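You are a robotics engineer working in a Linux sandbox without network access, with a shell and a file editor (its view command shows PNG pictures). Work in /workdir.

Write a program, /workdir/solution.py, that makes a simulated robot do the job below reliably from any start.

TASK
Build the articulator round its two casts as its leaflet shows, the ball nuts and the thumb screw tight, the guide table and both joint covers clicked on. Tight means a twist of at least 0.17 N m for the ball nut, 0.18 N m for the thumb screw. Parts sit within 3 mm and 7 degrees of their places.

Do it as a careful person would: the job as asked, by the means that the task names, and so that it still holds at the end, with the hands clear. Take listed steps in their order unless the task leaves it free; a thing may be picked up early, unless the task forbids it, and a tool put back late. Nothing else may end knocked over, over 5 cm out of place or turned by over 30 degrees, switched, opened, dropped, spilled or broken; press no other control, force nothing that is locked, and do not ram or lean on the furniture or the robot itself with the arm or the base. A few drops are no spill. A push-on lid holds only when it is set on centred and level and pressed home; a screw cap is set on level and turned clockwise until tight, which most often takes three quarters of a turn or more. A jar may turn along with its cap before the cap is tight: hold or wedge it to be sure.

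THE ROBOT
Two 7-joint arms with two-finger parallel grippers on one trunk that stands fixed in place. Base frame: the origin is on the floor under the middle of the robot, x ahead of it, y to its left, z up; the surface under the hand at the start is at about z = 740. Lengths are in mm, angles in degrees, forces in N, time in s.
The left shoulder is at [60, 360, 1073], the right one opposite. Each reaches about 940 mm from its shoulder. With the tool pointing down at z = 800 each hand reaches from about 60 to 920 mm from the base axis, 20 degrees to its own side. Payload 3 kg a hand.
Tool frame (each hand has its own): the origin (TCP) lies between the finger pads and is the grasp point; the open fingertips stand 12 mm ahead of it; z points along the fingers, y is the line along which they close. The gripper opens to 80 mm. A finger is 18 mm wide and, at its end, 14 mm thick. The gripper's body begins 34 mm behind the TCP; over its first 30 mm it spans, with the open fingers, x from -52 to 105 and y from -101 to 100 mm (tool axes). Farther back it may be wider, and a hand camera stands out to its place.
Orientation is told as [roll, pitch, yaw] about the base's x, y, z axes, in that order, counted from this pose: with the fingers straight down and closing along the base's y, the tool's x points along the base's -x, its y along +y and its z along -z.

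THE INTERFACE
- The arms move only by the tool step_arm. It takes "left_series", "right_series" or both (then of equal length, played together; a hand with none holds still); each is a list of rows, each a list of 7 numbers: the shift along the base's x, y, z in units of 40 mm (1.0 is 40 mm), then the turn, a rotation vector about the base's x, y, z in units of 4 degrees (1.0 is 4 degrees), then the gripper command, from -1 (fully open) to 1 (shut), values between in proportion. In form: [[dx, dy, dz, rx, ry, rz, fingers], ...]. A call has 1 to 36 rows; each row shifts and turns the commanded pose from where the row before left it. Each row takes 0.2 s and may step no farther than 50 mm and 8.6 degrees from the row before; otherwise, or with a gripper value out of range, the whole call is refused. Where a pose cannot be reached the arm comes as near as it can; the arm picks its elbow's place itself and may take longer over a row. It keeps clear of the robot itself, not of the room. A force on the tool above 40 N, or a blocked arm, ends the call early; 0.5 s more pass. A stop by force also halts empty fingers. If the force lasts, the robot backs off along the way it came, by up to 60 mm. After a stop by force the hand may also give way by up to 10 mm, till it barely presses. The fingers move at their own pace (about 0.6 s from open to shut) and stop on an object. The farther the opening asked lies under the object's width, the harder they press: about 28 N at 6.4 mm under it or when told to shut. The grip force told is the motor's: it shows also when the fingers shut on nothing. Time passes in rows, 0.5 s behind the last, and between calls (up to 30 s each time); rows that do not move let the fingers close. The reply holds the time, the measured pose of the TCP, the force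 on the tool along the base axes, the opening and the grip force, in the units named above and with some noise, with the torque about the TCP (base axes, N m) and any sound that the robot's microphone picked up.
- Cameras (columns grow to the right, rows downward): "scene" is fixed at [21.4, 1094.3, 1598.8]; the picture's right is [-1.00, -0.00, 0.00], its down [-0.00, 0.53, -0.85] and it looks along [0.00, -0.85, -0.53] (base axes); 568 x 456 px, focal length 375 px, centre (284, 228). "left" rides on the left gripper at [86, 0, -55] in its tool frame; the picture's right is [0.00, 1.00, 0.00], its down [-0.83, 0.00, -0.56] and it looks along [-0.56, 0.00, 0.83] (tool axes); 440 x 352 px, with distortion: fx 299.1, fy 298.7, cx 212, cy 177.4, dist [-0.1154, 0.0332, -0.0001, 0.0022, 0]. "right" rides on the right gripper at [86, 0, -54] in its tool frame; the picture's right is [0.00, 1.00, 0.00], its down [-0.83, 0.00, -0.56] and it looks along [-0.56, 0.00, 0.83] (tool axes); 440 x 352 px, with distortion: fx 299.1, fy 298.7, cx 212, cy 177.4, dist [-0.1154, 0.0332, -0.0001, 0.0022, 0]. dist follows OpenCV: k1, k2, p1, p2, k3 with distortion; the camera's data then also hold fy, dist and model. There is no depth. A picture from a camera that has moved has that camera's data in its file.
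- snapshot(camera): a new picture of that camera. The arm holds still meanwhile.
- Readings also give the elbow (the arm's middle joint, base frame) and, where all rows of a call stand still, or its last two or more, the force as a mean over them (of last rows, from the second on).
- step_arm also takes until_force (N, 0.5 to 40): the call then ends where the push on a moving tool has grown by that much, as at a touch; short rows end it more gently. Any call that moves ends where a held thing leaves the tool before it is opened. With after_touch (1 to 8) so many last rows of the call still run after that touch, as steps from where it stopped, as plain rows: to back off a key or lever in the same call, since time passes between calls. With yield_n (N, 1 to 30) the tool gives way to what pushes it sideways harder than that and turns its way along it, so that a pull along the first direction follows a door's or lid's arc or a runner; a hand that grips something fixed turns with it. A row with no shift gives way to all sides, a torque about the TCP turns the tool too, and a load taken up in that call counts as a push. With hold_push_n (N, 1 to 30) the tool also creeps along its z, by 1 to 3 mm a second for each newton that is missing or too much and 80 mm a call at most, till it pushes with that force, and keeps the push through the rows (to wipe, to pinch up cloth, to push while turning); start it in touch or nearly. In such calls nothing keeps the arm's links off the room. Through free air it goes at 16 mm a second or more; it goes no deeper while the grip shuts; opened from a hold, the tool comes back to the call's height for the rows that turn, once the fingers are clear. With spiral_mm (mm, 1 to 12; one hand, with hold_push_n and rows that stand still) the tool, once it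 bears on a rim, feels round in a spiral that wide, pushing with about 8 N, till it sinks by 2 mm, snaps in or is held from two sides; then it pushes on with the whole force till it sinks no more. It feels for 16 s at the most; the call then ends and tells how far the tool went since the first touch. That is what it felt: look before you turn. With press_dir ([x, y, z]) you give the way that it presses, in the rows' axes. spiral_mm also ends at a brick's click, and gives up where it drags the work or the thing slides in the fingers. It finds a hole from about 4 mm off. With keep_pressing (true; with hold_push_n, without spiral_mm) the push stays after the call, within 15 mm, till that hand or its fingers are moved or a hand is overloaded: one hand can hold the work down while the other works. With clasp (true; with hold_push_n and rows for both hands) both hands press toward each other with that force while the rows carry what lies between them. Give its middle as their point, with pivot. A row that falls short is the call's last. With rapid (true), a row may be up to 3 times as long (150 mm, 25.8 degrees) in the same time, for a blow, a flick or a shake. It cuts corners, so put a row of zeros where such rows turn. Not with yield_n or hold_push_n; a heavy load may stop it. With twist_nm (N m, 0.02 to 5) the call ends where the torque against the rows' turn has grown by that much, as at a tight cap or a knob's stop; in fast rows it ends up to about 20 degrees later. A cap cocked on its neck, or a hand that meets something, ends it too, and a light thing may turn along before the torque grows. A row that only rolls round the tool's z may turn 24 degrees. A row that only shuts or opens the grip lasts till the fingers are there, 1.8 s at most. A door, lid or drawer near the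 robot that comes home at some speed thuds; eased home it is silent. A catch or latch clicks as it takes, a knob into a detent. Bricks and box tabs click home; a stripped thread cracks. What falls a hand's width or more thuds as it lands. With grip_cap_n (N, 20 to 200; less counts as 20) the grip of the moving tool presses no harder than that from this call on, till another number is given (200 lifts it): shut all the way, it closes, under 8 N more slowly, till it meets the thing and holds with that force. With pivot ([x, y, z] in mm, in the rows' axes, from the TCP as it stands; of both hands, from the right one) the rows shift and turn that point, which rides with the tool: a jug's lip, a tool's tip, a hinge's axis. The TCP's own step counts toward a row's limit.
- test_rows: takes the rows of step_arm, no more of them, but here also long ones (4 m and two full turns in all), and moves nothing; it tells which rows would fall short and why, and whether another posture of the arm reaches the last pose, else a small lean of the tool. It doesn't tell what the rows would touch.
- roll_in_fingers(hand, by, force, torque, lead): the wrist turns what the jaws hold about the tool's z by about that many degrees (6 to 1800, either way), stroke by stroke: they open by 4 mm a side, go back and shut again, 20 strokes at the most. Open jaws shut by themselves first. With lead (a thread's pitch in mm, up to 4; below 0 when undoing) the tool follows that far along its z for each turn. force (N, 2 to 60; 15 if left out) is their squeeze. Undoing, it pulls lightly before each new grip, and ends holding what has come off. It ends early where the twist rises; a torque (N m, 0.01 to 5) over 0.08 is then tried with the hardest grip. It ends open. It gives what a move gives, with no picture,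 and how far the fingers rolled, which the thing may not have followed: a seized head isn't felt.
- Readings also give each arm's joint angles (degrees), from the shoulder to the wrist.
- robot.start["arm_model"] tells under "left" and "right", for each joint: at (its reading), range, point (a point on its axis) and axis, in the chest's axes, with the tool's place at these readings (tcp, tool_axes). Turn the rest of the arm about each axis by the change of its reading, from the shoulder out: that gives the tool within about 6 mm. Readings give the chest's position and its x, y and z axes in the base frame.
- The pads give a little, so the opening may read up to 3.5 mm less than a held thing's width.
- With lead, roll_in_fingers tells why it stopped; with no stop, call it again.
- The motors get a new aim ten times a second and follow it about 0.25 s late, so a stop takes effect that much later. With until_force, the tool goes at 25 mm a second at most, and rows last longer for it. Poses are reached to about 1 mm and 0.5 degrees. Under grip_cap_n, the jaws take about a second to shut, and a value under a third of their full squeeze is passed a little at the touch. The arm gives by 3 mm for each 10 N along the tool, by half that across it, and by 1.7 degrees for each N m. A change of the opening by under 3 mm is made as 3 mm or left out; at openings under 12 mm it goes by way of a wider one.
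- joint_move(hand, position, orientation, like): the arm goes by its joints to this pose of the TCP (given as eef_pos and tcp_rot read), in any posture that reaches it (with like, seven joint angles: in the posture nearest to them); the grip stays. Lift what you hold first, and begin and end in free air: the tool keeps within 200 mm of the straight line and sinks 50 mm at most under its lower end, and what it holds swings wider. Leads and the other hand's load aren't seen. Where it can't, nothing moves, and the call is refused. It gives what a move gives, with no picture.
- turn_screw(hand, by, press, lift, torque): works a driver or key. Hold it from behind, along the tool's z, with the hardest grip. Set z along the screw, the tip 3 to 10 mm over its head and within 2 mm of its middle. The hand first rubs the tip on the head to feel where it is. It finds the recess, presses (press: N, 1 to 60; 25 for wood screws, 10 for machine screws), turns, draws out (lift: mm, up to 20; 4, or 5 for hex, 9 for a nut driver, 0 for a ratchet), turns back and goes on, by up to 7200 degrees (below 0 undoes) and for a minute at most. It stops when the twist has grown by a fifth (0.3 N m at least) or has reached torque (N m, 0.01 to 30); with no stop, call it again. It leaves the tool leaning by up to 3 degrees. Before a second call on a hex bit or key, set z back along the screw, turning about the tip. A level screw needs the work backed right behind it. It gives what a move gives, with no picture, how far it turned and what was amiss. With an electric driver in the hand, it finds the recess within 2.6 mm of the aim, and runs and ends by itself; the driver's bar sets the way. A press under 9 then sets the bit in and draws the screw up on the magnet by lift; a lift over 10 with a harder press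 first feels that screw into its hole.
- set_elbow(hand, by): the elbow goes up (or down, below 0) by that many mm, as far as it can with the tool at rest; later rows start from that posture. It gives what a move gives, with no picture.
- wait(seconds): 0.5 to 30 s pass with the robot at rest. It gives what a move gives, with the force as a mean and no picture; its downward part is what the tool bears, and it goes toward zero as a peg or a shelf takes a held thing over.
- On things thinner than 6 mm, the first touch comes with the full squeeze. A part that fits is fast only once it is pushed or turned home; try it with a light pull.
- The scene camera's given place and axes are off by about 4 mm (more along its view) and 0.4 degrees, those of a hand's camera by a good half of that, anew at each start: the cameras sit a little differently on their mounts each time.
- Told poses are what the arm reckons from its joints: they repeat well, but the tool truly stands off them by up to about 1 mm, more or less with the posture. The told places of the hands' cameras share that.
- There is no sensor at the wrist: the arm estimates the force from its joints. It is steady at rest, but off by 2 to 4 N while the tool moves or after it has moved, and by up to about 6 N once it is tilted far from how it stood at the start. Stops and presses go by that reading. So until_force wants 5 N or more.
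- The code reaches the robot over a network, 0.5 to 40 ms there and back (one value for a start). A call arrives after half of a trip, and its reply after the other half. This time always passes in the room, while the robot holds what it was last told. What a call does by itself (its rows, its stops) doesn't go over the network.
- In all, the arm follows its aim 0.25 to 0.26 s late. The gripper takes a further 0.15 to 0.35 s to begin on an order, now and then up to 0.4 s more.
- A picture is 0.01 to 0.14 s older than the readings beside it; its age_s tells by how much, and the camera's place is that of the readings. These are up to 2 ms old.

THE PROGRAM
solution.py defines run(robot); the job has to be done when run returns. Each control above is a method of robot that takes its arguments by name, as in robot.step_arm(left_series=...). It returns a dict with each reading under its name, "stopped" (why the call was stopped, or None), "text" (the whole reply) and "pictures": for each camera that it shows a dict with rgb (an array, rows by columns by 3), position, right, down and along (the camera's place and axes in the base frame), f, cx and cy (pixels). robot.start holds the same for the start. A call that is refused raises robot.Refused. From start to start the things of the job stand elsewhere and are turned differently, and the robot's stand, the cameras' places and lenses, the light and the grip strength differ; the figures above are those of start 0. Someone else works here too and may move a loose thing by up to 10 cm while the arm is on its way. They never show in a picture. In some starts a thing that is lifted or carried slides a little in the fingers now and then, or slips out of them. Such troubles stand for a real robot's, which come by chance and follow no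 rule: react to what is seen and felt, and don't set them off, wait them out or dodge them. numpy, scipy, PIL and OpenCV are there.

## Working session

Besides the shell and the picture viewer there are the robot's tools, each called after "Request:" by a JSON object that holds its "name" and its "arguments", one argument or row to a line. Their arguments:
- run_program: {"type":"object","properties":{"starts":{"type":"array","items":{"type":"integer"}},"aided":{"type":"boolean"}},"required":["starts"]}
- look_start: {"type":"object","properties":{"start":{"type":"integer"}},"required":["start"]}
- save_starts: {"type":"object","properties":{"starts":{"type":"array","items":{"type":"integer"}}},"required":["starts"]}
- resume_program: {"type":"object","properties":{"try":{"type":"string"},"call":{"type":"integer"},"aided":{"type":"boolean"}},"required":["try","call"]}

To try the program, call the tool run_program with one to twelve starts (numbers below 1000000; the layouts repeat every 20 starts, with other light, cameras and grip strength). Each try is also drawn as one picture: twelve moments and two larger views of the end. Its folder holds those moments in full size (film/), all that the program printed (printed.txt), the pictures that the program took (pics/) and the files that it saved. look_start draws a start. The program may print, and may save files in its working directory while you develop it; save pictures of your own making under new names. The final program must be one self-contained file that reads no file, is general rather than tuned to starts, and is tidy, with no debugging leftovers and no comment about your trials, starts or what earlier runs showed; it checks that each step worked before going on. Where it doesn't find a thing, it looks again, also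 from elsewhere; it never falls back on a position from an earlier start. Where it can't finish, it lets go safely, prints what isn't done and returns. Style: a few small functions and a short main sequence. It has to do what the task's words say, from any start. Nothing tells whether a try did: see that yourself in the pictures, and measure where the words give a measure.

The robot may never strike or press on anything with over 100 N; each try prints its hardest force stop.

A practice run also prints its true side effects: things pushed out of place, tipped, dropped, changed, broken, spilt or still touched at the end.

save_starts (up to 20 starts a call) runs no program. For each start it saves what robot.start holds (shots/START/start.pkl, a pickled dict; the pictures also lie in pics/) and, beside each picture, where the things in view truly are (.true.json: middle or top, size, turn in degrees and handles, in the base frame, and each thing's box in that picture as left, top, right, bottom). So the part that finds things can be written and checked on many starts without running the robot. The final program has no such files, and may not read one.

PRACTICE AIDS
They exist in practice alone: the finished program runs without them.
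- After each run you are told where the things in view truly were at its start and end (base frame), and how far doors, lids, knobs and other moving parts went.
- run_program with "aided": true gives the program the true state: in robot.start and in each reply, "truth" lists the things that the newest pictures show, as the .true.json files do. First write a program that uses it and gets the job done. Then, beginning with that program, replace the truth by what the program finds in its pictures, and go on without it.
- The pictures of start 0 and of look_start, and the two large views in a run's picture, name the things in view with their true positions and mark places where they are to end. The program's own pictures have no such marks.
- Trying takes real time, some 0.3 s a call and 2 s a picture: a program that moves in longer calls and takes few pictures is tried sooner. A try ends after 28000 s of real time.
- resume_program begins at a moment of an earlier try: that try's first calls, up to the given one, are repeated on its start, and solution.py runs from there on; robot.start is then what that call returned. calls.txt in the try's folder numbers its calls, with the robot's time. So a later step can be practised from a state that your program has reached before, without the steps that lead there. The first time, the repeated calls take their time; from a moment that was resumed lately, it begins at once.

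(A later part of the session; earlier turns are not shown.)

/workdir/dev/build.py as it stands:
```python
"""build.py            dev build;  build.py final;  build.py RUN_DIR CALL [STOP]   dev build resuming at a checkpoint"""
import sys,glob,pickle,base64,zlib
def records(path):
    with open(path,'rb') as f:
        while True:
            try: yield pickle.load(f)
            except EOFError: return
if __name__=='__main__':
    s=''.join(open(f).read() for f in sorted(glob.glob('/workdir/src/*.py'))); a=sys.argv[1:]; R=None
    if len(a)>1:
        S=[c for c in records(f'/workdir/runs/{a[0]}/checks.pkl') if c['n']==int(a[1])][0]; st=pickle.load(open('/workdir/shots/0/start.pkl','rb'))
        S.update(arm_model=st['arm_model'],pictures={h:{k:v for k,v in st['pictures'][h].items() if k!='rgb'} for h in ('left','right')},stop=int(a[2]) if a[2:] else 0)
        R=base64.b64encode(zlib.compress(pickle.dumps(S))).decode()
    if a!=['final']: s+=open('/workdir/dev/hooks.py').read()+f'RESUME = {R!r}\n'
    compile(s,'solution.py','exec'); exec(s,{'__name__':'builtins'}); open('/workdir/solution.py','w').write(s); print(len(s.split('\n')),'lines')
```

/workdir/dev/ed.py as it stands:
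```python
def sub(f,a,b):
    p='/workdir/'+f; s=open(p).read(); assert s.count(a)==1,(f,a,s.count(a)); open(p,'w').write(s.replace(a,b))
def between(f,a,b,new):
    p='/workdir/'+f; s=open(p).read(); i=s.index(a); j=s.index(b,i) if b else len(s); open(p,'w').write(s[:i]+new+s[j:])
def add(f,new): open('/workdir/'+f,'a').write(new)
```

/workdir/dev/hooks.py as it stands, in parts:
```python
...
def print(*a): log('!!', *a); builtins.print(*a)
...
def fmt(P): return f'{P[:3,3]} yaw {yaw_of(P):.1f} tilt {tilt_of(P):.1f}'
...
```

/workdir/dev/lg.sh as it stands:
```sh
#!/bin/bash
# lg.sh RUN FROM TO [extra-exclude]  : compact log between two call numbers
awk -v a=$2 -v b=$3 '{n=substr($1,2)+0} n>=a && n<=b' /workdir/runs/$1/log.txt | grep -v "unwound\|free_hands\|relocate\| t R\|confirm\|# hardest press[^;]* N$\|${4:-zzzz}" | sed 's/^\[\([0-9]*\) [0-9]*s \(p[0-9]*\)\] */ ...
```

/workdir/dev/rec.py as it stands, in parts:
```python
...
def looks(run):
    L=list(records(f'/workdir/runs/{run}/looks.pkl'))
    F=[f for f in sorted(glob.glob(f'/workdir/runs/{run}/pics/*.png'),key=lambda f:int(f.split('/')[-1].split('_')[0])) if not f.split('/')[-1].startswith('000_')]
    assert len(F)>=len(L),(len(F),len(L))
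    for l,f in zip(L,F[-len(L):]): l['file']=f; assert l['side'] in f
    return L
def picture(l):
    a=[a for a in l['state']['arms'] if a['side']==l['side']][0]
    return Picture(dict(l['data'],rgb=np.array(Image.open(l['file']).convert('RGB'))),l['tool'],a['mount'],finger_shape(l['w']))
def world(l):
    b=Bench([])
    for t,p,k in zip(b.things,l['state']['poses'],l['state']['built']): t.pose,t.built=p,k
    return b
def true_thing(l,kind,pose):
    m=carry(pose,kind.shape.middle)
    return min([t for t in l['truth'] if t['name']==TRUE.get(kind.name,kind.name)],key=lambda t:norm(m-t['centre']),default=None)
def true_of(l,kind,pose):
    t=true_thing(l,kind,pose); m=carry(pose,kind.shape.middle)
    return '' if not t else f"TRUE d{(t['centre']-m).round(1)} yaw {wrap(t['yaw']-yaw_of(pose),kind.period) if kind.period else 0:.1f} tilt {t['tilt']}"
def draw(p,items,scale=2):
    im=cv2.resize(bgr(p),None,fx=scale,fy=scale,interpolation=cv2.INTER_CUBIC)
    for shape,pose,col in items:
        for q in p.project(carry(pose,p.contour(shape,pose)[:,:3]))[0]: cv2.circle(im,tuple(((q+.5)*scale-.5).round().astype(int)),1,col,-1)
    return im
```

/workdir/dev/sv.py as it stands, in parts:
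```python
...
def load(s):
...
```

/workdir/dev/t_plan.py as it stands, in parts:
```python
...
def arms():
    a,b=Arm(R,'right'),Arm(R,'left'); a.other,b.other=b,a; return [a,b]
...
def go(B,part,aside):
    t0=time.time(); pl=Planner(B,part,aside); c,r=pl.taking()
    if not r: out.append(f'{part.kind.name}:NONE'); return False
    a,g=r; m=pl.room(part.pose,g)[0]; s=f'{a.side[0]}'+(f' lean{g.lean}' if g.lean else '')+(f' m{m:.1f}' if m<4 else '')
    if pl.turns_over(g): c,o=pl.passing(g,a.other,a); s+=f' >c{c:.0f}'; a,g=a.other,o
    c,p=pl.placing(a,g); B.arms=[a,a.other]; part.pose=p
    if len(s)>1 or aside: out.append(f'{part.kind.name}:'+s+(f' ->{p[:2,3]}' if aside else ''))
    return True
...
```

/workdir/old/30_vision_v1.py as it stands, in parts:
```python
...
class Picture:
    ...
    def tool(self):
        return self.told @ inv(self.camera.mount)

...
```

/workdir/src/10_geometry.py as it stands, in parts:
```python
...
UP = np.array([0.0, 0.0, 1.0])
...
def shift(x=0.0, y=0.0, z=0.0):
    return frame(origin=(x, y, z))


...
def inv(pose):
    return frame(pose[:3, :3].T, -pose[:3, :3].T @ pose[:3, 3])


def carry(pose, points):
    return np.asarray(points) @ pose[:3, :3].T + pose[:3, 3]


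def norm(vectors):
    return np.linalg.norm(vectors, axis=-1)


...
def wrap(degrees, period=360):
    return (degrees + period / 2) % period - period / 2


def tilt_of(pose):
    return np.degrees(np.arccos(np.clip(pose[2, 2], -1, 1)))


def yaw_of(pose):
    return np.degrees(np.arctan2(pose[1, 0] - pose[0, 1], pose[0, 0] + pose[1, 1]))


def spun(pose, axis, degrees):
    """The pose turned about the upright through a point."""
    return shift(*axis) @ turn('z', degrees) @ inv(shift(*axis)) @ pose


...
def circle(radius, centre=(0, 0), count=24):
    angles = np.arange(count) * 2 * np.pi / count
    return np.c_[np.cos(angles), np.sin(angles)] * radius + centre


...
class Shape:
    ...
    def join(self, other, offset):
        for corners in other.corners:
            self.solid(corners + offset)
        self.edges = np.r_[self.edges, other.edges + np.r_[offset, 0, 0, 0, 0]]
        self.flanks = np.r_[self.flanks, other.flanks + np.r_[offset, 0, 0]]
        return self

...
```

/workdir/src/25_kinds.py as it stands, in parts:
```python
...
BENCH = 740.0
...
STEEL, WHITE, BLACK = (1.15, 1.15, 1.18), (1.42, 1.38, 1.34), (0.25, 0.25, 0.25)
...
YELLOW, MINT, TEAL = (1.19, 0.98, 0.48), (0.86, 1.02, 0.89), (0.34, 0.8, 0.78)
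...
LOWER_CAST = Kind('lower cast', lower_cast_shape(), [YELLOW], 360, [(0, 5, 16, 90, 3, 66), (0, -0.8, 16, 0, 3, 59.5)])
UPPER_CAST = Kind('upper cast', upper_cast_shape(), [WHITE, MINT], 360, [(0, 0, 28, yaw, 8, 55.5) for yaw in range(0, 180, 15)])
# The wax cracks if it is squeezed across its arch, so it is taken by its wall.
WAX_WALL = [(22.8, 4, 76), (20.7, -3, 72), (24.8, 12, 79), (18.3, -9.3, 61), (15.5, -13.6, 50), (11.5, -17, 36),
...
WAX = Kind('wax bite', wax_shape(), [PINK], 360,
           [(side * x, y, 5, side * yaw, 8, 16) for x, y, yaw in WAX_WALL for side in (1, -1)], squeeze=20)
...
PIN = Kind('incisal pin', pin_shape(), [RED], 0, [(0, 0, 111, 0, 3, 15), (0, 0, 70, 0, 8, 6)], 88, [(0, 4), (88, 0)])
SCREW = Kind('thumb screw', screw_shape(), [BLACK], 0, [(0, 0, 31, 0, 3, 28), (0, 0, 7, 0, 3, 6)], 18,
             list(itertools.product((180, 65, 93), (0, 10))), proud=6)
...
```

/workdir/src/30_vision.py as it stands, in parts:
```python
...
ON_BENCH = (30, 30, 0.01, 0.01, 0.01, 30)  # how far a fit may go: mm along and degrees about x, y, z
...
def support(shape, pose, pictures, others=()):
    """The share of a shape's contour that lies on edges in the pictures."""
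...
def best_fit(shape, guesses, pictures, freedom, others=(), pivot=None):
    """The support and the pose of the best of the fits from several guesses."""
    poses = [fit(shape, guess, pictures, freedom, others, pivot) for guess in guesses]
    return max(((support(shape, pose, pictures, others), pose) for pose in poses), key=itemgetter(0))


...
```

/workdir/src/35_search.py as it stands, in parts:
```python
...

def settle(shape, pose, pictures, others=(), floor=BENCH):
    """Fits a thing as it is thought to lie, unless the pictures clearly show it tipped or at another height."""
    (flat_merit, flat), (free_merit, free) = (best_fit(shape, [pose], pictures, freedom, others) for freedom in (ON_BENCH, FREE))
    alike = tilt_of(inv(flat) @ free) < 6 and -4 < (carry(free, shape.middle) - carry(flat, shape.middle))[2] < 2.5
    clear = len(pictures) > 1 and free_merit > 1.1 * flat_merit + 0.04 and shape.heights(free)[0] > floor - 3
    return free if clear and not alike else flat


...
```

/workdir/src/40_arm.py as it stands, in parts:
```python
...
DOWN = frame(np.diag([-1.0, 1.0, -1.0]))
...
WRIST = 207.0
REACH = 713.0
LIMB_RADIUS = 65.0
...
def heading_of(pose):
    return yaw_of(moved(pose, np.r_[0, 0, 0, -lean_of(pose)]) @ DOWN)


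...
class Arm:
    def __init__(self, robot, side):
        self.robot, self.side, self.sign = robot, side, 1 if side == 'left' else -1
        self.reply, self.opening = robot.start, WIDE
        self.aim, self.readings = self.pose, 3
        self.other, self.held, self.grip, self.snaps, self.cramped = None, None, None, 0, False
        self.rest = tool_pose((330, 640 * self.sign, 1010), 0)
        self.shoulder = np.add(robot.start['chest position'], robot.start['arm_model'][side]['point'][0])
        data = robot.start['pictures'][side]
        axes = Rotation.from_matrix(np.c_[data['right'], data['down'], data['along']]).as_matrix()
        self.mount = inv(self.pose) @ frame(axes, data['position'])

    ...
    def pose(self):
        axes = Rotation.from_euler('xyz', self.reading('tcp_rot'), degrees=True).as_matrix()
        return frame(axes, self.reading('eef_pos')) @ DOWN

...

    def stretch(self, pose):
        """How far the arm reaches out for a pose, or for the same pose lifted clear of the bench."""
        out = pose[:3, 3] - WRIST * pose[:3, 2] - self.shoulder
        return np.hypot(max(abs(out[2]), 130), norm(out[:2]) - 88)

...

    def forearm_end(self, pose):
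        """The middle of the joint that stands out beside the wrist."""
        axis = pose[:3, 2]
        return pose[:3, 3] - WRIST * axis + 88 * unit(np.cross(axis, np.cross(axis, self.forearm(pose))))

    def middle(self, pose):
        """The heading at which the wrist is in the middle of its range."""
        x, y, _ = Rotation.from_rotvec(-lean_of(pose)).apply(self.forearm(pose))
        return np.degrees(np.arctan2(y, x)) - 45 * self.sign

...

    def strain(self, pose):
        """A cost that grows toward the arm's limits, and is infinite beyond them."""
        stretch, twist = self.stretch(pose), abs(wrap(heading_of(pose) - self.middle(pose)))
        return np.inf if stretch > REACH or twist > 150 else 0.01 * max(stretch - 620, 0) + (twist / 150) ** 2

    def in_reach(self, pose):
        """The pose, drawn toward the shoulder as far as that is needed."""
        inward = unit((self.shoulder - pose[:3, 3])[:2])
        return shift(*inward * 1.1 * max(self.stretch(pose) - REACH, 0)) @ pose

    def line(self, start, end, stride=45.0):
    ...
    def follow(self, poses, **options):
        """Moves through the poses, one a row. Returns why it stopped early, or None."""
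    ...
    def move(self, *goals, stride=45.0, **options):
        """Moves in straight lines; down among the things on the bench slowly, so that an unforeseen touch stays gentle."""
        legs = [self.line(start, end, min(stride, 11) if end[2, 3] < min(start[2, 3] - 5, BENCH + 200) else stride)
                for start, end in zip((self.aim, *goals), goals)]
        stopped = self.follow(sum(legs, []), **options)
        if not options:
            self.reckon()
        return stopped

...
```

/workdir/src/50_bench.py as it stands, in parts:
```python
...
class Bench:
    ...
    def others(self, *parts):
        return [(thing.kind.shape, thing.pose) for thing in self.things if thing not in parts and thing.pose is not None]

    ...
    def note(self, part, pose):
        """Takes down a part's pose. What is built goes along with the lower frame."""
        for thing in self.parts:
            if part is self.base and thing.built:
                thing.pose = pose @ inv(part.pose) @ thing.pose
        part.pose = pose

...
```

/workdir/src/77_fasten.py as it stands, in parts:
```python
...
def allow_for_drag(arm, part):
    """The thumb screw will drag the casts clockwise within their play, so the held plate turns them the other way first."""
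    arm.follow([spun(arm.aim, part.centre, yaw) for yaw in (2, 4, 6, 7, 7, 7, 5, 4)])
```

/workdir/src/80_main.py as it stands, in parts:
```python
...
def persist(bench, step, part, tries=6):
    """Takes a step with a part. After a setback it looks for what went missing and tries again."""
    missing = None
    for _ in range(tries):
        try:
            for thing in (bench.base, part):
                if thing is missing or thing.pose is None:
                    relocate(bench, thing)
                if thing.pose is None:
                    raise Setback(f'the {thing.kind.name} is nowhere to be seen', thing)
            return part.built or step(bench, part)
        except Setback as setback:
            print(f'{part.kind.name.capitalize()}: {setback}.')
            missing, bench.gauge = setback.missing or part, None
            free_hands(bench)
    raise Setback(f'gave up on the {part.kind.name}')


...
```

```bash
cd /workdir; export OMP_NUM_THREADS=1; cat > /tmp/t.py <<'E'
exec(open('/workdir/dev/rec.py').read())
class R: start=pickle.load(open('/workdir/shots/0/start.pkl','rb'))
print(R.start['arm_model']['right']['range'])
A={s:Arm(R,s) for s in ('left','right')}
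X=[]
for f in glob.glob('runs/03[45]*/joints.pkl'):
    for n,s,P,q,e,tw in records(f):
        a=A[s]; o=carry(inv(P),a.shoulder)+(0,0,WRIST); w=P[:3,3]-WRIST*P[:3,2]-a.shoulder
        X.append((np.hypot(o[2],norm(o[:2])-88),np.hypot(w[2],norm(w[:2])-88),q[3],tilt_of(P@DOWN),q[1],norm(w[:2]),w[2],q[2],q[5],q[4]))
X=np.array(X)
for lo in range(20,180,10):
    m=(X[:,2]>=lo)&(X[:,2]<lo+10); t=m&(X[:,3]>15); u=m&(X[:,3]<5)
    print(lo,'flat',u.sum(),u.any() and np.percentile(X[u,0],[0,50,100]).round(),'lean',t.sum(),t.any() and np.percentile(X[t,0],[0,50,100]).round(),'old',t.any() and np.percentile(X[t,1],[0,50,100]).round())
Y=X[X[:,5]<345]; _,i=np.unique((Y[:,[5,6]]/15).round(),axis=0,return_index=True); print(Y[i][:,[5,6,0,3,4,7,2,9,8]].round())
E
python3 /tmp/t.py; sed -n 92,100p runs/035_start137/log.txt | cut -c1-200
```

```text
[[-164.0, 164.0], [-99.0, 99.0], [-164.0, 164.0], [6.0, 174.0], [-164.0, 164.0], [-33.0, 179.0], [-209.0, 119.0]]
20 flat 0 False lean 0 False old False
30 flat 0 False lean 0 False old False
40 flat 4 [702. 706. 710.] lean 4 [713. 714. 714.] old [695. 696. 696.]
50 flat 36 [684. 692. 703.] lean 0 False old False
60 flat 87 [665. 680. 689.] lean 2 [675. 679. 682.] old [675. 679. 684.]
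70 flat 148 [634. 651. 669.] lean 46 [637. 639. 649.] old [635. 638. 650.]
80 flat 337 [602. 626. 643.] lean 23 [627. 638. 640.] old [626. 638. 639.]
90 flat 457 [567. 589. 614.] lean 117 [573. 589. 608.] old [541. 588. 595.]
100 flat 440 [526. 550. 579.] lean 115 [502. 554. 572.] old [466. 554. 568.]
110 flat 526 [478. 514. 539.] lean 101 [381. 498. 513.] old [377. 488. 512.]
120 flat 257 [430. 470. 497.] lean 5 [437. 475. 486.] old [424. 471. 480.]
130 flat 99 [367. 432. 448.] lean 101 [395. 437. 441.] old [378. 424. 436.]
140 flat 148 [308. 335. 398.] lean 173 [303. 393. 395.] old [268. 376. 379.]
150 flat 274 [247. 334. 342.] lean 3 [252. 303. 314.] old [193. 299. 307.]
160 flat 19 [210. 265. 287.] lean 1 [225. 225. 225.] old [207. 207. 207.]
170 flat 10 [180. 182. 234.] lean 38 [187. 193. 199.] old [197. 206. 214.]
[[ 247.  126.  189.   23.  -82.   58.  171.   78.   77.]
 [ 244.  134.  191.   21.  -89.   60.  171.   76.   80.]
 [ 240.  144.  195.   19.  -89.   57.  171.   69.   80.]
 [ 258.   64.  182.    0.  -90.   72.  172.   72.   92.]
 [ 252.  110.  188.   27.  -80.   55.  171.   81.   91.]
 [ 248.  124.  190.   23.  -84.   56.  171.   79.   86.]
 [ 268. -107.  210.    0.  -52.  115.  165.  103.   47.]
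 [ 267.  -43.  184.    0.  -50.   93.  171.   86.   50.]
 [ 275.   87.  225.   58.  -98.   84.  163.  123.   52.]
 [ 301. -112.  241.    0.   17.   -9.  168.  -26.   -6.]
 [ 304.  -90.  234.    0.   11.   -0.  170.   -4.   -1.]
 [ 301.  -47.  219.    0.   -2.   15.  173.    3.    9.]
 [ 304.  -25.  217.    0.   -8.    4.  173.    2.   15.]
 [ 309. -112.  247.    0.   21.   19.  159.  -80.    7.]
 [ 309.  -47.  226.    0.    9.   89.  169.  -40.   14.]
 [ 332. -112.  269.    0.   22.   23.  157.  -72.    9.]
 [ 328.  -61.  248.    0.    7.  -41.  166.   29.    9.]
 [ 332.  -46.  248.    0.    6.   72.  167.  -25.   13.]
 [ 341. -112.  276.    0.   34.   50.  154.  -84.   26.]
 [ 341.  -47.  258.    0.   24.   76.  161.  -62.   27.]]
[198 383s p73] !! Pillar: stopped in row 5 (right hand): the held thing left the tool; the commanded pose is now the measured one.
[198 383s p73] free_hands
[202 388s p73] relocate
[210 402s p77]   find pillar 0.44 [ 632.6 -312.7  748.5] yaw 52.2 tilt 90.0
[214 412s p79]   frame right 0.62 [ 634.4 -139.2  740. ] yaw -70.1 tilt 0.0 TRUE d[-0.5  0.7  0. ] yaw 0 tilt 0
[214 412s p79]   pick left lean 125 at [ 0.   8.2 17.1] room 10.0 37
[216 427s p79]   unwound [-45.  -23.1  -1.1 152.4  -0.6  50.7 -45.7]
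[218 439s p79]    # left hand out of reach, approached as far as the arm can: row 15 (row 15: the arm is stretched
[218 439s p79] !! Pillar: a place was out of reach.
```

```bash
cd /workdir; export OMP_NUM_THREADS=1; python3 - <<'E'
exec(open('/workdir/dev/ed.py').read())
between('src/40_arm.py','    def stretch(','    def forearm_end','''    def wrist(self, pose):
        """The wrist's place, counted from the shoulder."""
        return pose[:3, 3] - WRIST * pose[:3, 2] - self.shoulder

    def stretch(self, pose):
        """How far the arm reaches out for a pose, or for the same pose lifted clear of the bench."""
        out = (self.wrist(pose) + np.outer((0, max(BENCH + 255 - pose[2, 3], 0)), UP)) @ pose[:3, :3]
        return np.hypot(out[:, 2], norm(out[:, :2]) - 88).max()

    def forearm(self, pose):
        """Roughly the forearm's direction."""
        return 0.6 * self.wrist(pose) - UP * np.sqrt(max(326 ** 2 - (0.45 * self.stretch(pose)) ** 2, 0))

''')
between('src/40_arm.py','    def strain(','    def in_reach','''    def strain(self, pose):
        """A cost that grows toward the arm's limits and where it has had trouble, and is infinite beyond the limits."""
        stretch, twist = self.stretch(pose), abs(wrap(heading_of(pose) - self.middle(pose)))
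        fold = max(370 - norm(self.wrist(pose)[:2]), 0)
        if stretch > REACH or twist > 150 or fold > 60:
            return np.inf
        trouble = sum(1 + (np.vdot(pose[:3, :3], goal[:3, :3]) > 2.5) for goal in self.troubles if norm((pose - goal)[:2, 3]) < 25)
        return 0.01 * max(stretch - 620, 0) + (twist / 150) ** 2 + 0.05 * fold + 2.5 * trouble

''')
sub('src/40_arm.py','REACH = 713.0','REACH = 710.0')
sub('src/40_arm.py','        self.aim, self.readings = self.pose, 3\n','        self.aim, self.goal, self.readings, self.troubles = self.pose, self.pose, 3, []\n')
sub('src/40_arm.py','        stopped = self.follow(sum(legs, []), **options)\n','        self.goal = goals[-1]\n        stopped = self.follow(sum(legs, []), **options)\n')
sub('src/80_main.py','''            missing, bench.gauge = setback.missing or part, None
''','''            missing, bench.gauge = setback.missing or part, None
            bench.arms[0].troubles.append(bench.arms[0].goal)
''')
sub('src/80_main.py','''    missing = None
''','''    missing = None
    for arm in bench.arms:
        arm.troubles.clear()
''')
E
cd dev;  (python3 t_plan.py 40 41 2 43 44 45 6 47 8 9 > /tmp/p1a.txt &  python3 t_plan.py 50 11 52 53 54 15 16 17 58 59 > /tmp/p1b.txt; wait); cat /tmp/p1a.txt /tmp/p1b.txt | sed 's/thumb screw/ts/g' | cut -c1-330
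```

```text
40 25s crossbar:r m3.4 | ts:NONE | ts:l lean65 >c2 ->[575.   0.] | ts:r lean180 >c0
41 31s ts:NONE | ts:NONE | ts:NONE
2 30s BOXED | joint cover:r ->[500. 210.] | WAY | upper frame:l ->[410. 375.] | ts:r lean180 >c0
43 63s BOXED | joint cover:r ->[440.   0.] | guide table:r m2.5 | wax bite:r m2.9 | ts:r lean180 >c0
44 23s ts:l lean180 m3.0 >c0
45 14s guide table:r lean-10 | crossbar:l lean-10 | ts:l lean180 >c0
6 33s wax bite:r m2.8 | ts:r lean180 >c0
47 49s wax bite:r lean5 | WAY | ts:l lean180 ->[545. 315.] | ts:l lean180 >c0
8 22s ts:r lean180 >c0 | joint cover:l lean-10
9 33s BOXED | ts:r lean180 ->[380. 165.] | blue plate:l lean-5 | ts:r lean180 >c1
50 31s WAY | ts:l lean90 >c2 ->[425.   0.] | ts:r lean180 >c0
11 46s WAY | ts:r lean180 ->[ 575. -225.] | wax bite:r lean5 | ts:r lean180 >c0
52 48s wax bite:r m2.7 | ts:r lean180 >c1
53 32s wax bite:r lean20 m3.8 | pillar:r lean-5 | ts:r lean180 >c0
54 42s BOXED | ball nut:r lean-5 ->[425. -75.] | pillar:r lean-5 | ball nut:l lean-5 | WAY | ts:NONE | ts:l lean90 >c10 | joint cover:l lean-10
15 19s crossbar:l lean-5 | ts:r lean180 >c1
16 18s ts:r lean180 >c1
17 21s BOXED | joint cover:r ->[545. 165.] | ts:r lean180 >c1
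58 25s lower cast:r lean5 | ball nut:r m3.3 | ball nut:l lean-5 | ts:r lean180 >c1 | joint cover:l lean-10
59 27s crossbar:l lean-20 | ball nut:NONE | ball nut:l lean-10 ->[575. 150.] | ts:NONE | ts:r lean165 ->[575.   0.] | ts:l lean180 >c0
```

```bash
cd /workdir; export OMP_NUM_THREADS=1; python3 - <<'E'
exec(open('/workdir/dev/ed.py').read())
sub('src/25_kinds.py','(0, 0, 7, 0, 3, 6)], 18,','(0, 0, 7, 0, 3, 6), (0, 0, 4, 0, 3, 6)], 18,')
sub('dev/t_plan.py',"if m<4 else '')","if m<4 else '')+(f' at{g.tool[:3,3].round()} c{c:.0f}' if part.kind in (WAX,SCREW) else '')")
E
cd dev;  (python3 t_plan.py 41 43 6 47 > /tmp/p1a.txt &  python3 t_plan.py 52 53 54 59 > /tmp/p1b.txt; wait); cat /tmp/p1a.txt /tmp/p1b.txt | sed 's/thumb screw/ts/g' | cut -c1-330
```

```text
41 37s wax bite:r at[25. 12. 13.] c5 | ts:r lean-135 at[-2.  1.  2.] c15 >c0
43 65s BOXED | joint cover:r ->[440.   0.] | guide table:r m2.5 | wax bite:r m2.9 at[21. -3. 13.] c13 | ts:r lean180 at[0. 0. 4.] c-0 >c0
6 31s wax bite:r m2.8 at[-23.   4.  13.] c9 | ts:r lean180 at[0. 0. 1.] c1 >c0
47 51s wax bite:r lean5 at[-25.  13.  14.] c11 | WAY | ts:l lean180 at[ 0. -0.  4.] c1 ->[545. 315.] | ts:l lean180 at[0. 0. 4.] c1 >c0
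52 56s wax bite:r m2.7 at[ -4. -20.  13.] c14 | ts:r lean180 at[-0.  0.  4.] c1 >c1
53 30s wax bite:r lean20 m3.8 at[22.  1. 16.] c19 | pillar:r lean-5 | ts:r lean180 at[-0. -0.  4.] c3 >c0
54 51s BOXED | ball nut:r lean-5 ->[425. -75.] | wax bite:r at[25. 12. 13.] c6 | pillar:r lean-5 | ball nut:l lean-5 | WAY | ts:NONE | ts:l lean90 at[0. 3. 7.] c12 >c10 | joint cover:l lean-10
59 27s wax bite:r at[25. 12. 13.] c5 | crossbar:l lean-20 | ball nut:NONE | ball nut:l lean-10 ->[575. 150.] | ts:NONE | ts:r lean-155 at[-1. -0.  1.] c10 ->[575.   0.] | ts:l lean180 at[0. 0. 4.] c1 >c0
```

```bash
cd /workdir; export OMP_NUM_THREADS=1; cat > dev/t_yaw.py <<'E'
"""Single start against several turns, on the recorded first looks of picks and on the verifying looks."""
exec(open('/workdir/dev/rec.py').read())
for run in sys.argv[1:]:
    L=looks(run); out=[]
    for i,l in enumerate(L):
        if not l['part']: continue
        b=world(l); part=b.things[l['part']]; k=part.kind
        if not k.period or k.shape.radius>60: continue
        if l['tag'].endswith('pick') and not L[i-1]['tag'].endswith('pick'): P=[picture(l)]; what='pick'
        elif 'verify' in l['tag'] and 'verify' in L[i-1]['tag']: P=[picture(L[i-1]),picture(l)]; what='ver'
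        else: continue
        t=true_thing(l,k,part.pose); o=b.others(part)
        if not t or norm(t['centre']-part.centre)>7: continue
        R=[best_fit(k.shape,[spun(part.pose,part.centre,y)],P,ON_BENCH,o) for y in (0,-12,12,-24,24)]
        E=[wrap(t['yaw']-yaw_of(p),k.period) for m,p in R]; j=int(np.argmax([m for m,p in R]))
        wrong=max([m for (m,p),e in zip(R,E) if abs(e)>4],default=0); right=max([m for (m,p),e in zip(R,E) if abs(e)<=4],default=0)
        if abs(E[0])>3 or abs(E[j])>3 or wrong>0.93*right: out.append(f'{what}{i} {k.name} single {E[0]:.0f} multi {E[j]:.0f} right {right:.2f} wrong {wrong:.2f}')
    print(run,' | '.join(out),flush=True)
E
(python3 dev/t_yaw.py $(ls runs | grep ^034) > /tmp/a.txt & python3 dev/t_yaw.py $(ls runs | grep ^035) > /tmp/b.txt; wait); cat /tmp/a.txt /tmp/b.txt
```

```text
034_start120 
034_start121 
034_start122 
034_start123 
034_start125 
034_start127 
034_start133 
034_start24 
035_start126 
035_start128 
035_start129 
035_start130 
035_start131 pick42 wax bite single -4 multi -4 right 0.59 wrong 0.52 | ver77 wax bite single 4 multi -3 right 0.57 wrong 0.50 | pick78 upper cast single 23 multi 0 right 0.63 wrong 0.52
035_start132 pick51 upper cast single -5 multi 2 right 0.64 wrong 0.53
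035_start134 
035_start135 
035_start137 
035_start138 
035_start139 pick44 upper cast single -1 multi 21 right 0.31 wrong 0.34 | ver49 upper cast single 23 multi -5 right 0.00 wrong 0.35 | pick61 red plate single -2 multi 13 right 0.20 wrong 0.27 | pick72 red plate single 1 multi 13 right 0.18 wrong 0.19 | pick83 red plate single -1 multi -31 right 0.21 wrong 0.22 | pick90 red plate single -0 multi -0 right 0.19 wrong 0.19 | pick101 red plate single -1 multi -1 right 0.20 wrong 0.20
035_start141 
```

```bash
cd /workdir; export OMP_NUM_THREADS=1; bash dev/lg.sh 035_start139 0 150; cat > /tmp/t.py <<'E'
exec(open('/workdir/dev/rec.py').read())
L=looks('035_start139'); ims=[]
for i in (44,45,46,61):
    l=L[i]; b=world(L[i+1]); part=b.things[l['part']]; ims.append(draw(picture(l),[(part.kind.shape,part.pose,(0,255,0))])[200:,140:740])
    print(l['side'],[a['mount'][:3,3] for a in l['state']['arms']])
cv2.imwrite('v/a.png',np.vstack([np.hstack(ims[:2]),np.hstack(ims[2:])]))
E
python3 /tmp/t.py
```

```text
0 p0 ==== None real 0
38 p18 find incisal pin 0.24 [843.6 -441.5 744.] yaw -10.5 tilt 0.0
38 p18 find thumb screw 0.28 [872.3 -160.1 776.] yaw -64.4 tilt 180.0
38 p18 ==== blue plate real 382
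42 p20 frame right 0.66 [686.4 -120.6 740.] yaw -88.1 tilt 0.0 TRUE d[-2.1 -0.2 0.] yaw 0 tilt 0
42 p20 pick right lean 0 at [0. 0. 13.5] room 10.2 78
44 p21 recheck1 c0.68 [676. -264.6 740.] yaw 169.6 tilt 0.0 TRUE d[-1. -0.4 -0.] yaw -1 tilt 0
46 p22 recheck2 c0.42 [676.1 -264.4 740.] yaw 169.7 tilt 0.0 TRUE d[-1.1 -0.6 -0.] yaw -1 tilt 0
48 p23 picked w 56.7 32.9 off [-0.2 0. -0.8] yaw 0.1 tilt 0.1
50 p24 regard 0.63 was 0.60 d [0.5 -0. -0.4] [-0. 0.2 0.] w 56.7 TRUE d[-0.6 -1.9 -0.2] yaw 0 tilt 1
53 p24 down [0.1 0. -0.2] F [0.2 0.3 -2.9]
60 p26 frame right 0.66 [687.6 -122.2 740.] yaw -87.8 tilt 0.0 TRUE d[-2.2 -0.5 -0.] yaw -0 tilt 0
60 p26 verify c0.70 [0.4 -0.3 -0.] yaw 0.1 tilt 0.0 TRUE d[-1.6 -0.8 -0.] yaw -0 tilt 0
60 p26 ==== guide table real 437
60 p26 pick right lean 0 at [-0. 0. 22.5] room 10.0 50
62 p27 recheck1 c0.75 [648.9 50.8 750.] yaw 14.2 tilt 0.0 TRUE d[-0.9 -0.8 0.7] yaw 0 tilt 0
64 p28 recheck2 c0.38 [648.7 50.9 750.] yaw 14.2 tilt 0.0 TRUE d[-0.7 -0.9 0.7] yaw 0 tilt 0
66 p29 picked w 28.3 32.9 off [0.6 -0. 0.3] yaw 0.0 tilt 0.0
68 p30 regard 0.42 was 0.34 d [-0. 0. -0.7] [-0. 0. -0.] w 28.3 TRUE d[-0.1 -1.5 0.8] yaw 0 tilt 0
75 p30 down [-0.9 -0.1 -0.] F [-1.2 1.5 0.8]
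78 p30 # heard: snap
78 p30 clicked F [-7.2 -1.5 16.4]
85 p32 frame right 0.63 [687.8 -123.2 740.] yaw -87.4 tilt 0.0 TRUE d[-1.5 0.5 -0.] yaw 0 tilt 0
85 p32 verify c0.71 [0.1 -0.4 0.] yaw -5.5 tilt 0.0 TRUE d[-1.9 0.4 0.7] yaw 0 tilt 0
85 p32 ==== lower cast real 477
85 p32 pick right lean 0 at [0. -0.8 19.] room 10.2 80
87 p33 recheck1 c0.51 [516.3 -112.9 740.] yaw -86.4 tilt 0.0 TRUE d[0.5 -1. 0.3] yaw -1 tilt 0
89 p34 recheck2 c0.37 [516.2 -112.6 740.] yaw -86.3 tilt 0.0 TRUE d[0.7 -1.3 0.2] yaw -1 tilt 0
91 p35 picked w 58.4 32.9 off [1.1 -0.4 0.3] yaw -0.0 tilt 0.1
93 p36 regard 0.64 was 0.64 d [0. -0.1 -0.] [-0. -0.1 0.] w 58.4 TRUE d[0.1 -1.1 0.1] yaw 0 tilt 0
95 p36 down [-0.1 0.4 0.1] F [-1. 1.3 -1.8]
102 p38 frame right 0.63 [688.3 -123.5 740.] yaw -87.1 tilt 0.0 TRUE d[-2. -0.1 -0.] yaw 0 tilt 0
102 p38 verify c0.58 [0.7 0.1 -0.] yaw -0.4 tilt 0.0 TRUE d[-0.5 -0.5 0.2] yaw 0 tilt 0
102 p38 ==== wax bite real 503
102 p38 pick right lean 0 at [24.8 12. 13.] room 10.0 36
104 p39 recheck1 c0.46 [822. -249. 740.] yaw 165.9 tilt 0.0 TRUE d[-2. 1.1 -0.4] yaw 2 tilt 0
106 p40 recheck2 c0.30 [821.9 -248.5 740.] yaw 166.0 tilt 0.0 TRUE d[-1.9 0.5 -0.4] yaw 2 tilt 0
108 p41 picked w 16.4 20.0 off [-1.1 -0.4 0.] yaw 1.8 tilt 0.1
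110 p42 regard 0.47 was 0.42 d [0.7 -0.3 0.4] [0. -1.1 -0.] w 16.4 TRUE d[-1.4 -1.3 0.7] yaw 0 tilt 0
112 p42 down [0.8 1.2 -0.3] F [-0.5 -0.8 -1.]
119 p44 frame right 0.62 [688.7 -123.3 740.] yaw -87.1 tilt 0.0 TRUE d[-2.4 -0.3 -0.] yaw 0 tilt 0
119 p44 verify c0.66 [0.9 0.1 -0.] yaw 0.1 tilt 0.0 TRUE d[-1. -0.7 -0.4] yaw 0 tilt 0
119 p44 ==== upper cast real 539
119 p44 pick right lean 0 at [-0. -0. 36.] room 10.2 76
121 p45 recheck1 c0.56 [640.4 -408. 739.5] yaw 109.1 tilt 0.0 TRUE d[-0.2 -0.3 0.4] yaw -1 tilt 0
123 p46 recheck2 c0.24 [640.5 -407.8 739.5] yaw 107.9 tilt 0.0 TRUE d[-0.3 -0.5 0.4] yaw 0 tilt 0
125 p47 picked w 55.3 31.9 off [0.4 -0.4 -0.2] yaw -2.2 tilt 0.3
127 p48 regard 0.24 was 0.13 d [-0.3 -0.1 2.3] [-0. -8.4 0.] ADOPTED w 55.3 TRUE d[-2.1 1.2 0.1] yaw 20 tilt 1
136 p48 down [0.8 1.6 1.6] F [-0.6 0.9 -3.2]
143 p50 frame right 0.59 [688.6 -123.5 740.] yaw -87.0 tilt 0.0 TRUE d[-2.2 -0.1 -0.] yaw -0 tilt 0
143 p50 verify c0.29 [-0.2 0.7 0.] yaw -2.6 tilt 0.0 TRUE d[-0.7 0.5 2.5] yaw 20 tilt 0
143 p50 ==== red plate real 594
143 p50 pick right lean 0 at [-0. 0. 13.5] room 10.2 78
145 p51 recheck1 c0.57 [746.8 -376.5 740.] yaw 142.9 tilt 0.0 TRUE d[-0.8 -0.5 0.7] yaw 0 tilt 0
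147 p52 recheck2 c0.27 [746.7 -376.3 740.] yaw 143.1 tilt 0.0 TRUE d[-0.7 -0.7 0.7] yaw -0 tilt 0
149 p53 picked w 56.7 32.9 off [-0.1 0. -0.3] yaw 0.5 tilt 0.2
right [array([ 86.55,   0.98, -58.63]), array([ 87.87,  -0.42, -58.05])]
right [array([ 86.55,   0.98, -58.63]), array([ 87.87,  -0.42, -58.05])]
right [array([ 86.55,   0.98, -58.63]), array([ 87.87,  -0.42, -58.05])]
right [array([ 86.55,   0.98, -58.63]), array([ 87.87,  -0.42, -58.05])]
```

View /workdir/v/a.png

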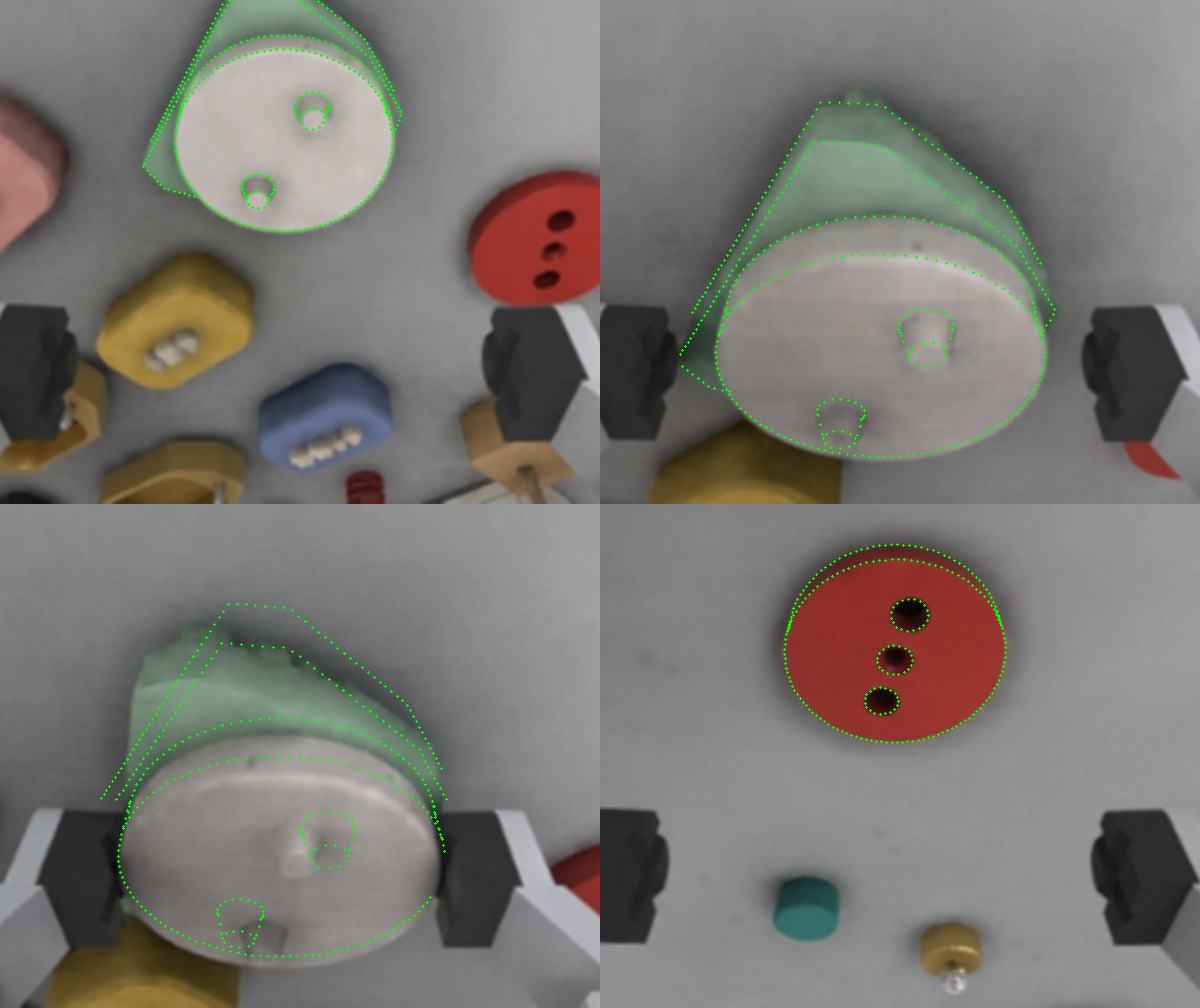

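```bash
cd /workdir; export OMP_NUM_THREADS=1; cat > /tmp/t.py <<'E'
exec(open('/workdir/dev/rec.py').read())
L=looks('035_start139')
for i in (44,46,61):
    l=L[i]; b=world(l); part=b.things[l['part']]; P=[picture(l)]; o=b.others(part); k=part.kind
    print(i,l['file'],fmt(part.pose),support(k.shape,part.pose,P,o),true_of(l,k,part.pose))
    for y in (0,-12,12,-24,24):
        m,p=best_fit(k.shape,[spun(part.pose,part.centre,y)],P,ON_BENCH,o); print('  ',y,round(m,2),fmt(p))
E
python3 /tmp/t.py; python3 dev/t_yaw.py 035_start139
```

```text
44 /workdir/runs/035_start139/pics/144_right.png [ 641.  -410.7  739.5] yaw 108 tilt 0 0.24105589673075986 TRUE d[-0.8  2.4  0.4] yaw -0.1 tilt 0
   0 0.31 [ 640.5 -409.6  739.5] yaw 109 tilt 0
   -12 0.28 [ 640.8 -409.4  739.5] yaw 97 tilt 0
   12 0.21 [ 641.1 -409.8  739.5] yaw 120 tilt 0
   -24 0.34 [ 640.7 -408.7  739.5] yaw 87 tilt 0
   24 0.22 [ 641.3 -409.8  739.5] yaw 134 tilt 0
46 /workdir/runs/035_start139/pics/149_right.png [ 640.5 -407.8  739.5] yaw 108 tilt 0 0.10075589639338761 TRUE d[ 1.7 -3.5  0.4] yaw 19.1 tilt 0
   0 0.13 [ 641.2 -408.   739.5] yaw 107 tilt 0
   -12 0.12 [ 641.  -407.7  739.5] yaw 96 tilt 0
   12 0.12 [ 640.5 -408.3  739.5] yaw 119 tilt 0
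   -24 0.12 [ 641.1 -407.7  739.5] yaw 84 tilt 0
   24 0.12 [ 641.4 -408.6  739.5] yaw 131 tilt 0
61 /workdir/runs/035_start139/pics/219_right.png [ 455.1 -334.9  740. ] yaw 15 tilt 0 0.16589938461082143 TRUE d[-1.1  2.9  0.7] yaw -0.2 tilt 0
   0 0.2 [ 455.2 -333.9  740. ] yaw 17 tilt 0
   -12 0.27 [ 455.6 -334.3  740. ] yaw 2 tilt 0
   12 0.22 [ 455.6 -334.   740. ] yaw 27 tilt 0
   -24 0.27 [ 455.6 -334.6  740. ] yaw 1 tilt 0
   24 0.19 [ 455.4 -334.5  740. ] yaw 37 tilt 0
035_start139 pick44 upper cast single -1 multi 21 right 0.31 wrong 0.34 | ver49 upper cast single 23 multi -5 right 0.00 wrong 0.35 | pick61 red plate single -2 multi 13 right 0.20 wrong 0.27 | pick72 red plate single 1 multi 13 right 0.18 wrong 0.19 | pick83 red plate single -1 multi -31 right 0.21 wrong 0.22 | pick90 red plate single -0 multi -0 right 0.19 wrong 0.19 | pick101 red plate single -1 multi -1 right 0.20 wrong 0.20
```

```bash
cd /workdir; export OMP_NUM_THREADS=1; python3 - <<'E'
exec(open('/workdir/dev/ed.py').read())
sub('src/35_search.py','def settle(','''def refit(kind, pose, pictures, others):
    """Fits a thing from guesses shifted and turned around a pose, since its outline may partly match at a wrong one."""
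    shape = kind.shape
    pose = best_fit(shape, [shift(*offset) @ pose for offset in [(0, 0), *circle(3, count=6)]], pictures, ON_BENCH, others)[1]
    yaws = np.arange(-2, 3) * min(480 / shape.radius, 15) if kind.period or abs(pose[2, 2]) < 0.99 else [0]
    return best_fit(shape, [spun(pose, carry(pose, shape.middle), yaw) for yaw in yaws], pictures, ON_BENCH, others)[1]


def settle(''')
sub('src/25_kinds.py',"[(0, 0, 28, yaw, 8, 55.5) for yaw in range(0, 180, 15)])","\n                  [(0, 0, 28, yaw, 8.8, 55.5) for yaw in (0, 90, 10, -10, 20, -20)])")
sub('src/25_kinds.py',"[WHITE, MINT], 360, \n","[WHITE, MINT], 360,\n")
E
cat > dev/t_yaw.py <<'E'
"""Single start against refit(), on the recorded looks of picks and on the verifying looks."""
exec(open('/workdir/dev/rec.py').read())
for run in sys.argv[1:]:
    L=looks(run); out=[]; T=0
    for i,l in enumerate(L):
        if not l['part']: continue
        b=world(l); part=b.things[l['part']]; k=part.kind
        pk=[m['tag'].endswith('pick') for m in L[i-2:i+1]]
        if pk[2] and not pk[1]: P=[picture(l)]; what='pick'
        elif all(pk): P=[picture(l)]; what='shut'
        elif 'verify' in l['tag'] and 'verify' in L[i-1]['tag']:
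            P=[picture(L[i-1]),picture(l)]; what='ver'; b.note(b.base,world(L[min(i+1,len(L)-1)]).base.pose)
        else: continue
        t=true_thing(l,k,part.pose); o=b.others(part)
        if not t or norm(t['centre']-part.centre)>7: continue
        a=best_fit(k.shape,[part.pose],P,ON_BENCH,o); t0=time.time(); p=refit(k,part.pose,P,o); T+=time.time()-t0; R=[a,(support(k.shape,p,P,o),p)]
        E=[(norm((t['centre']-carry(p,k.shape.middle))[:2]),wrap(t['yaw']-yaw_of(p),k.period) if k.period else 0,m) for m,p in R]
        if abs(E[0][0]-E[1][0])>0.8 or abs(E[0][1]-E[1][1])>2.5 or abs(E[1][1])>3: out.append(f'{what}{i} {k.name} '+' > '.join('%.1f %.0f m%.2f'%e for e in E))
    print(run,f'{T:.0f}s',' | '.join(out),flush=True)
E
(python3 dev/t_yaw.py $(ls runs | grep ^034) > /tmp/a.txt & python3 dev/t_yaw.py $(ls runs | grep ^035) > /tmp/b.txt; wait); cat /tmp/a.txt /tmp/b.txt
```

```text
Traceback (most recent call last):
  File "/workdir/dev/t_yaw.py", line 9, in <module>
    if pk[2] and not pk[1]: P=[picture(l)]; what='pick'
       ~~^^^
IndexError: list index out of range
Traceback (most recent call last):
  File "/workdir/dev/t_yaw.py", line 9, in <module>
    if pk[2] and not pk[1]: P=[picture(l)]; what='pick'
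       ~~^^^
IndexError: list index out of range
```

```bash
cd /workdir; export OMP_NUM_THREADS=1; sed -i "s/if not l\['part'\]: continue/if l['part']<2: continue/" dev/t_yaw.py
(python3 dev/t_yaw.py $(ls runs | grep ^034) > /tmp/a.txt & python3 dev/t_yaw.py $(ls runs | grep ^035) > /tmp/b.txt; wait); cat /tmp/a.txt /tmp/b.txt
```

```text
034_start120 9s 
034_start121 9s shut83 crossbar 0.2 -0 m0.55 > 1.7 -0 m0.58
034_start122 10s pick78 upper frame 0.9 0 m0.00 > 0.9 9 m0.00 | shut80 upper frame 0.9 0 m0.00 > 0.9 9 m0.00 | ver83 upper frame 0.9 0 m0.00 > 0.9 9 m0.00
034_start123 11s 
034_start125 11s shut130 upper frame 0.0 0 m0.43 > 2.4 0 m0.45
034_start127 10s shut40 wax bite 2.1 -2 m0.60 > 0.1 0 m0.75 | shut72 crossbar 0.8 -0 m0.47 > 2.6 0 m0.49
034_start133 10s shut147 upper frame 1.5 0 m0.55 > 0.3 0 m0.58 | shut155 incisal pin 2.0 0 m0.34 > 3.6 0 m0.35
034_start24 11s 
035_start126 8s shut40 wax bite 1.8 -2 m0.58 > 0.9 -1 m0.75
035_start128 7s 
035_start129 0s 
035_start130 9s shut86 crossbar 1.6 0 m0.59 > 0.8 0 m0.63
035_start131 10s shut74 wax bite 0.9 6 m0.45 > 0.8 1 m0.67 | ver77 wax bite 0.3 4 m0.53 > 0.3 -3 m0.57 | pick78 upper cast 0.8 23 m0.49 > 0.6 0 m0.64 | shut80 upper cast 0.3 22 m0.34 > 0.4 -1 m0.42
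035_start132 9s pick51 upper cast 0.9 -5 m0.53 > 0.8 2 m0.63 | shut88 crossbar 1.1 0 m0.73 > 0.2 0 m0.77
035_start134 10s shut80 crossbar 0.2 0 m0.55 > 1.8 0 m0.58 | shut328 ball nut 0.4 0 m0.54 > 2.3 0 m0.55 | shut371 ball nut 2.1 0 m0.47 > 3.4 0 m0.50
035_start135 10s 
035_start137 6s shut20 joint cover 1.2 0 m0.44 > 0.1 0 m0.44
035_start138 10s 
035_start139 6s shut40 wax bite 0.6 0 m0.42 > 3.1 -0 m0.60 | pick44 upper cast 1.4 -1 m0.31 > 0.5 -0 m0.59 | shut46 upper cast 3.4 20 m0.13 > 1.5 -1 m0.36 | ver49 upper cast 1.4 23 m0.31 > 1.8 0 m0.35 | pick61 red plate 2.2 -2 m0.20 > 1.4 -0 m0.79 | pick83 red plate 3.2 -1 m0.21 > 2.0 -0 m0.76 | pick101 red plate 2.8 -1 m0.20 > 1.7 0 m0.76
035_start141 9s ver75 crossbar 0.2 0 m0.60 > 1.5 0 m0.63
```

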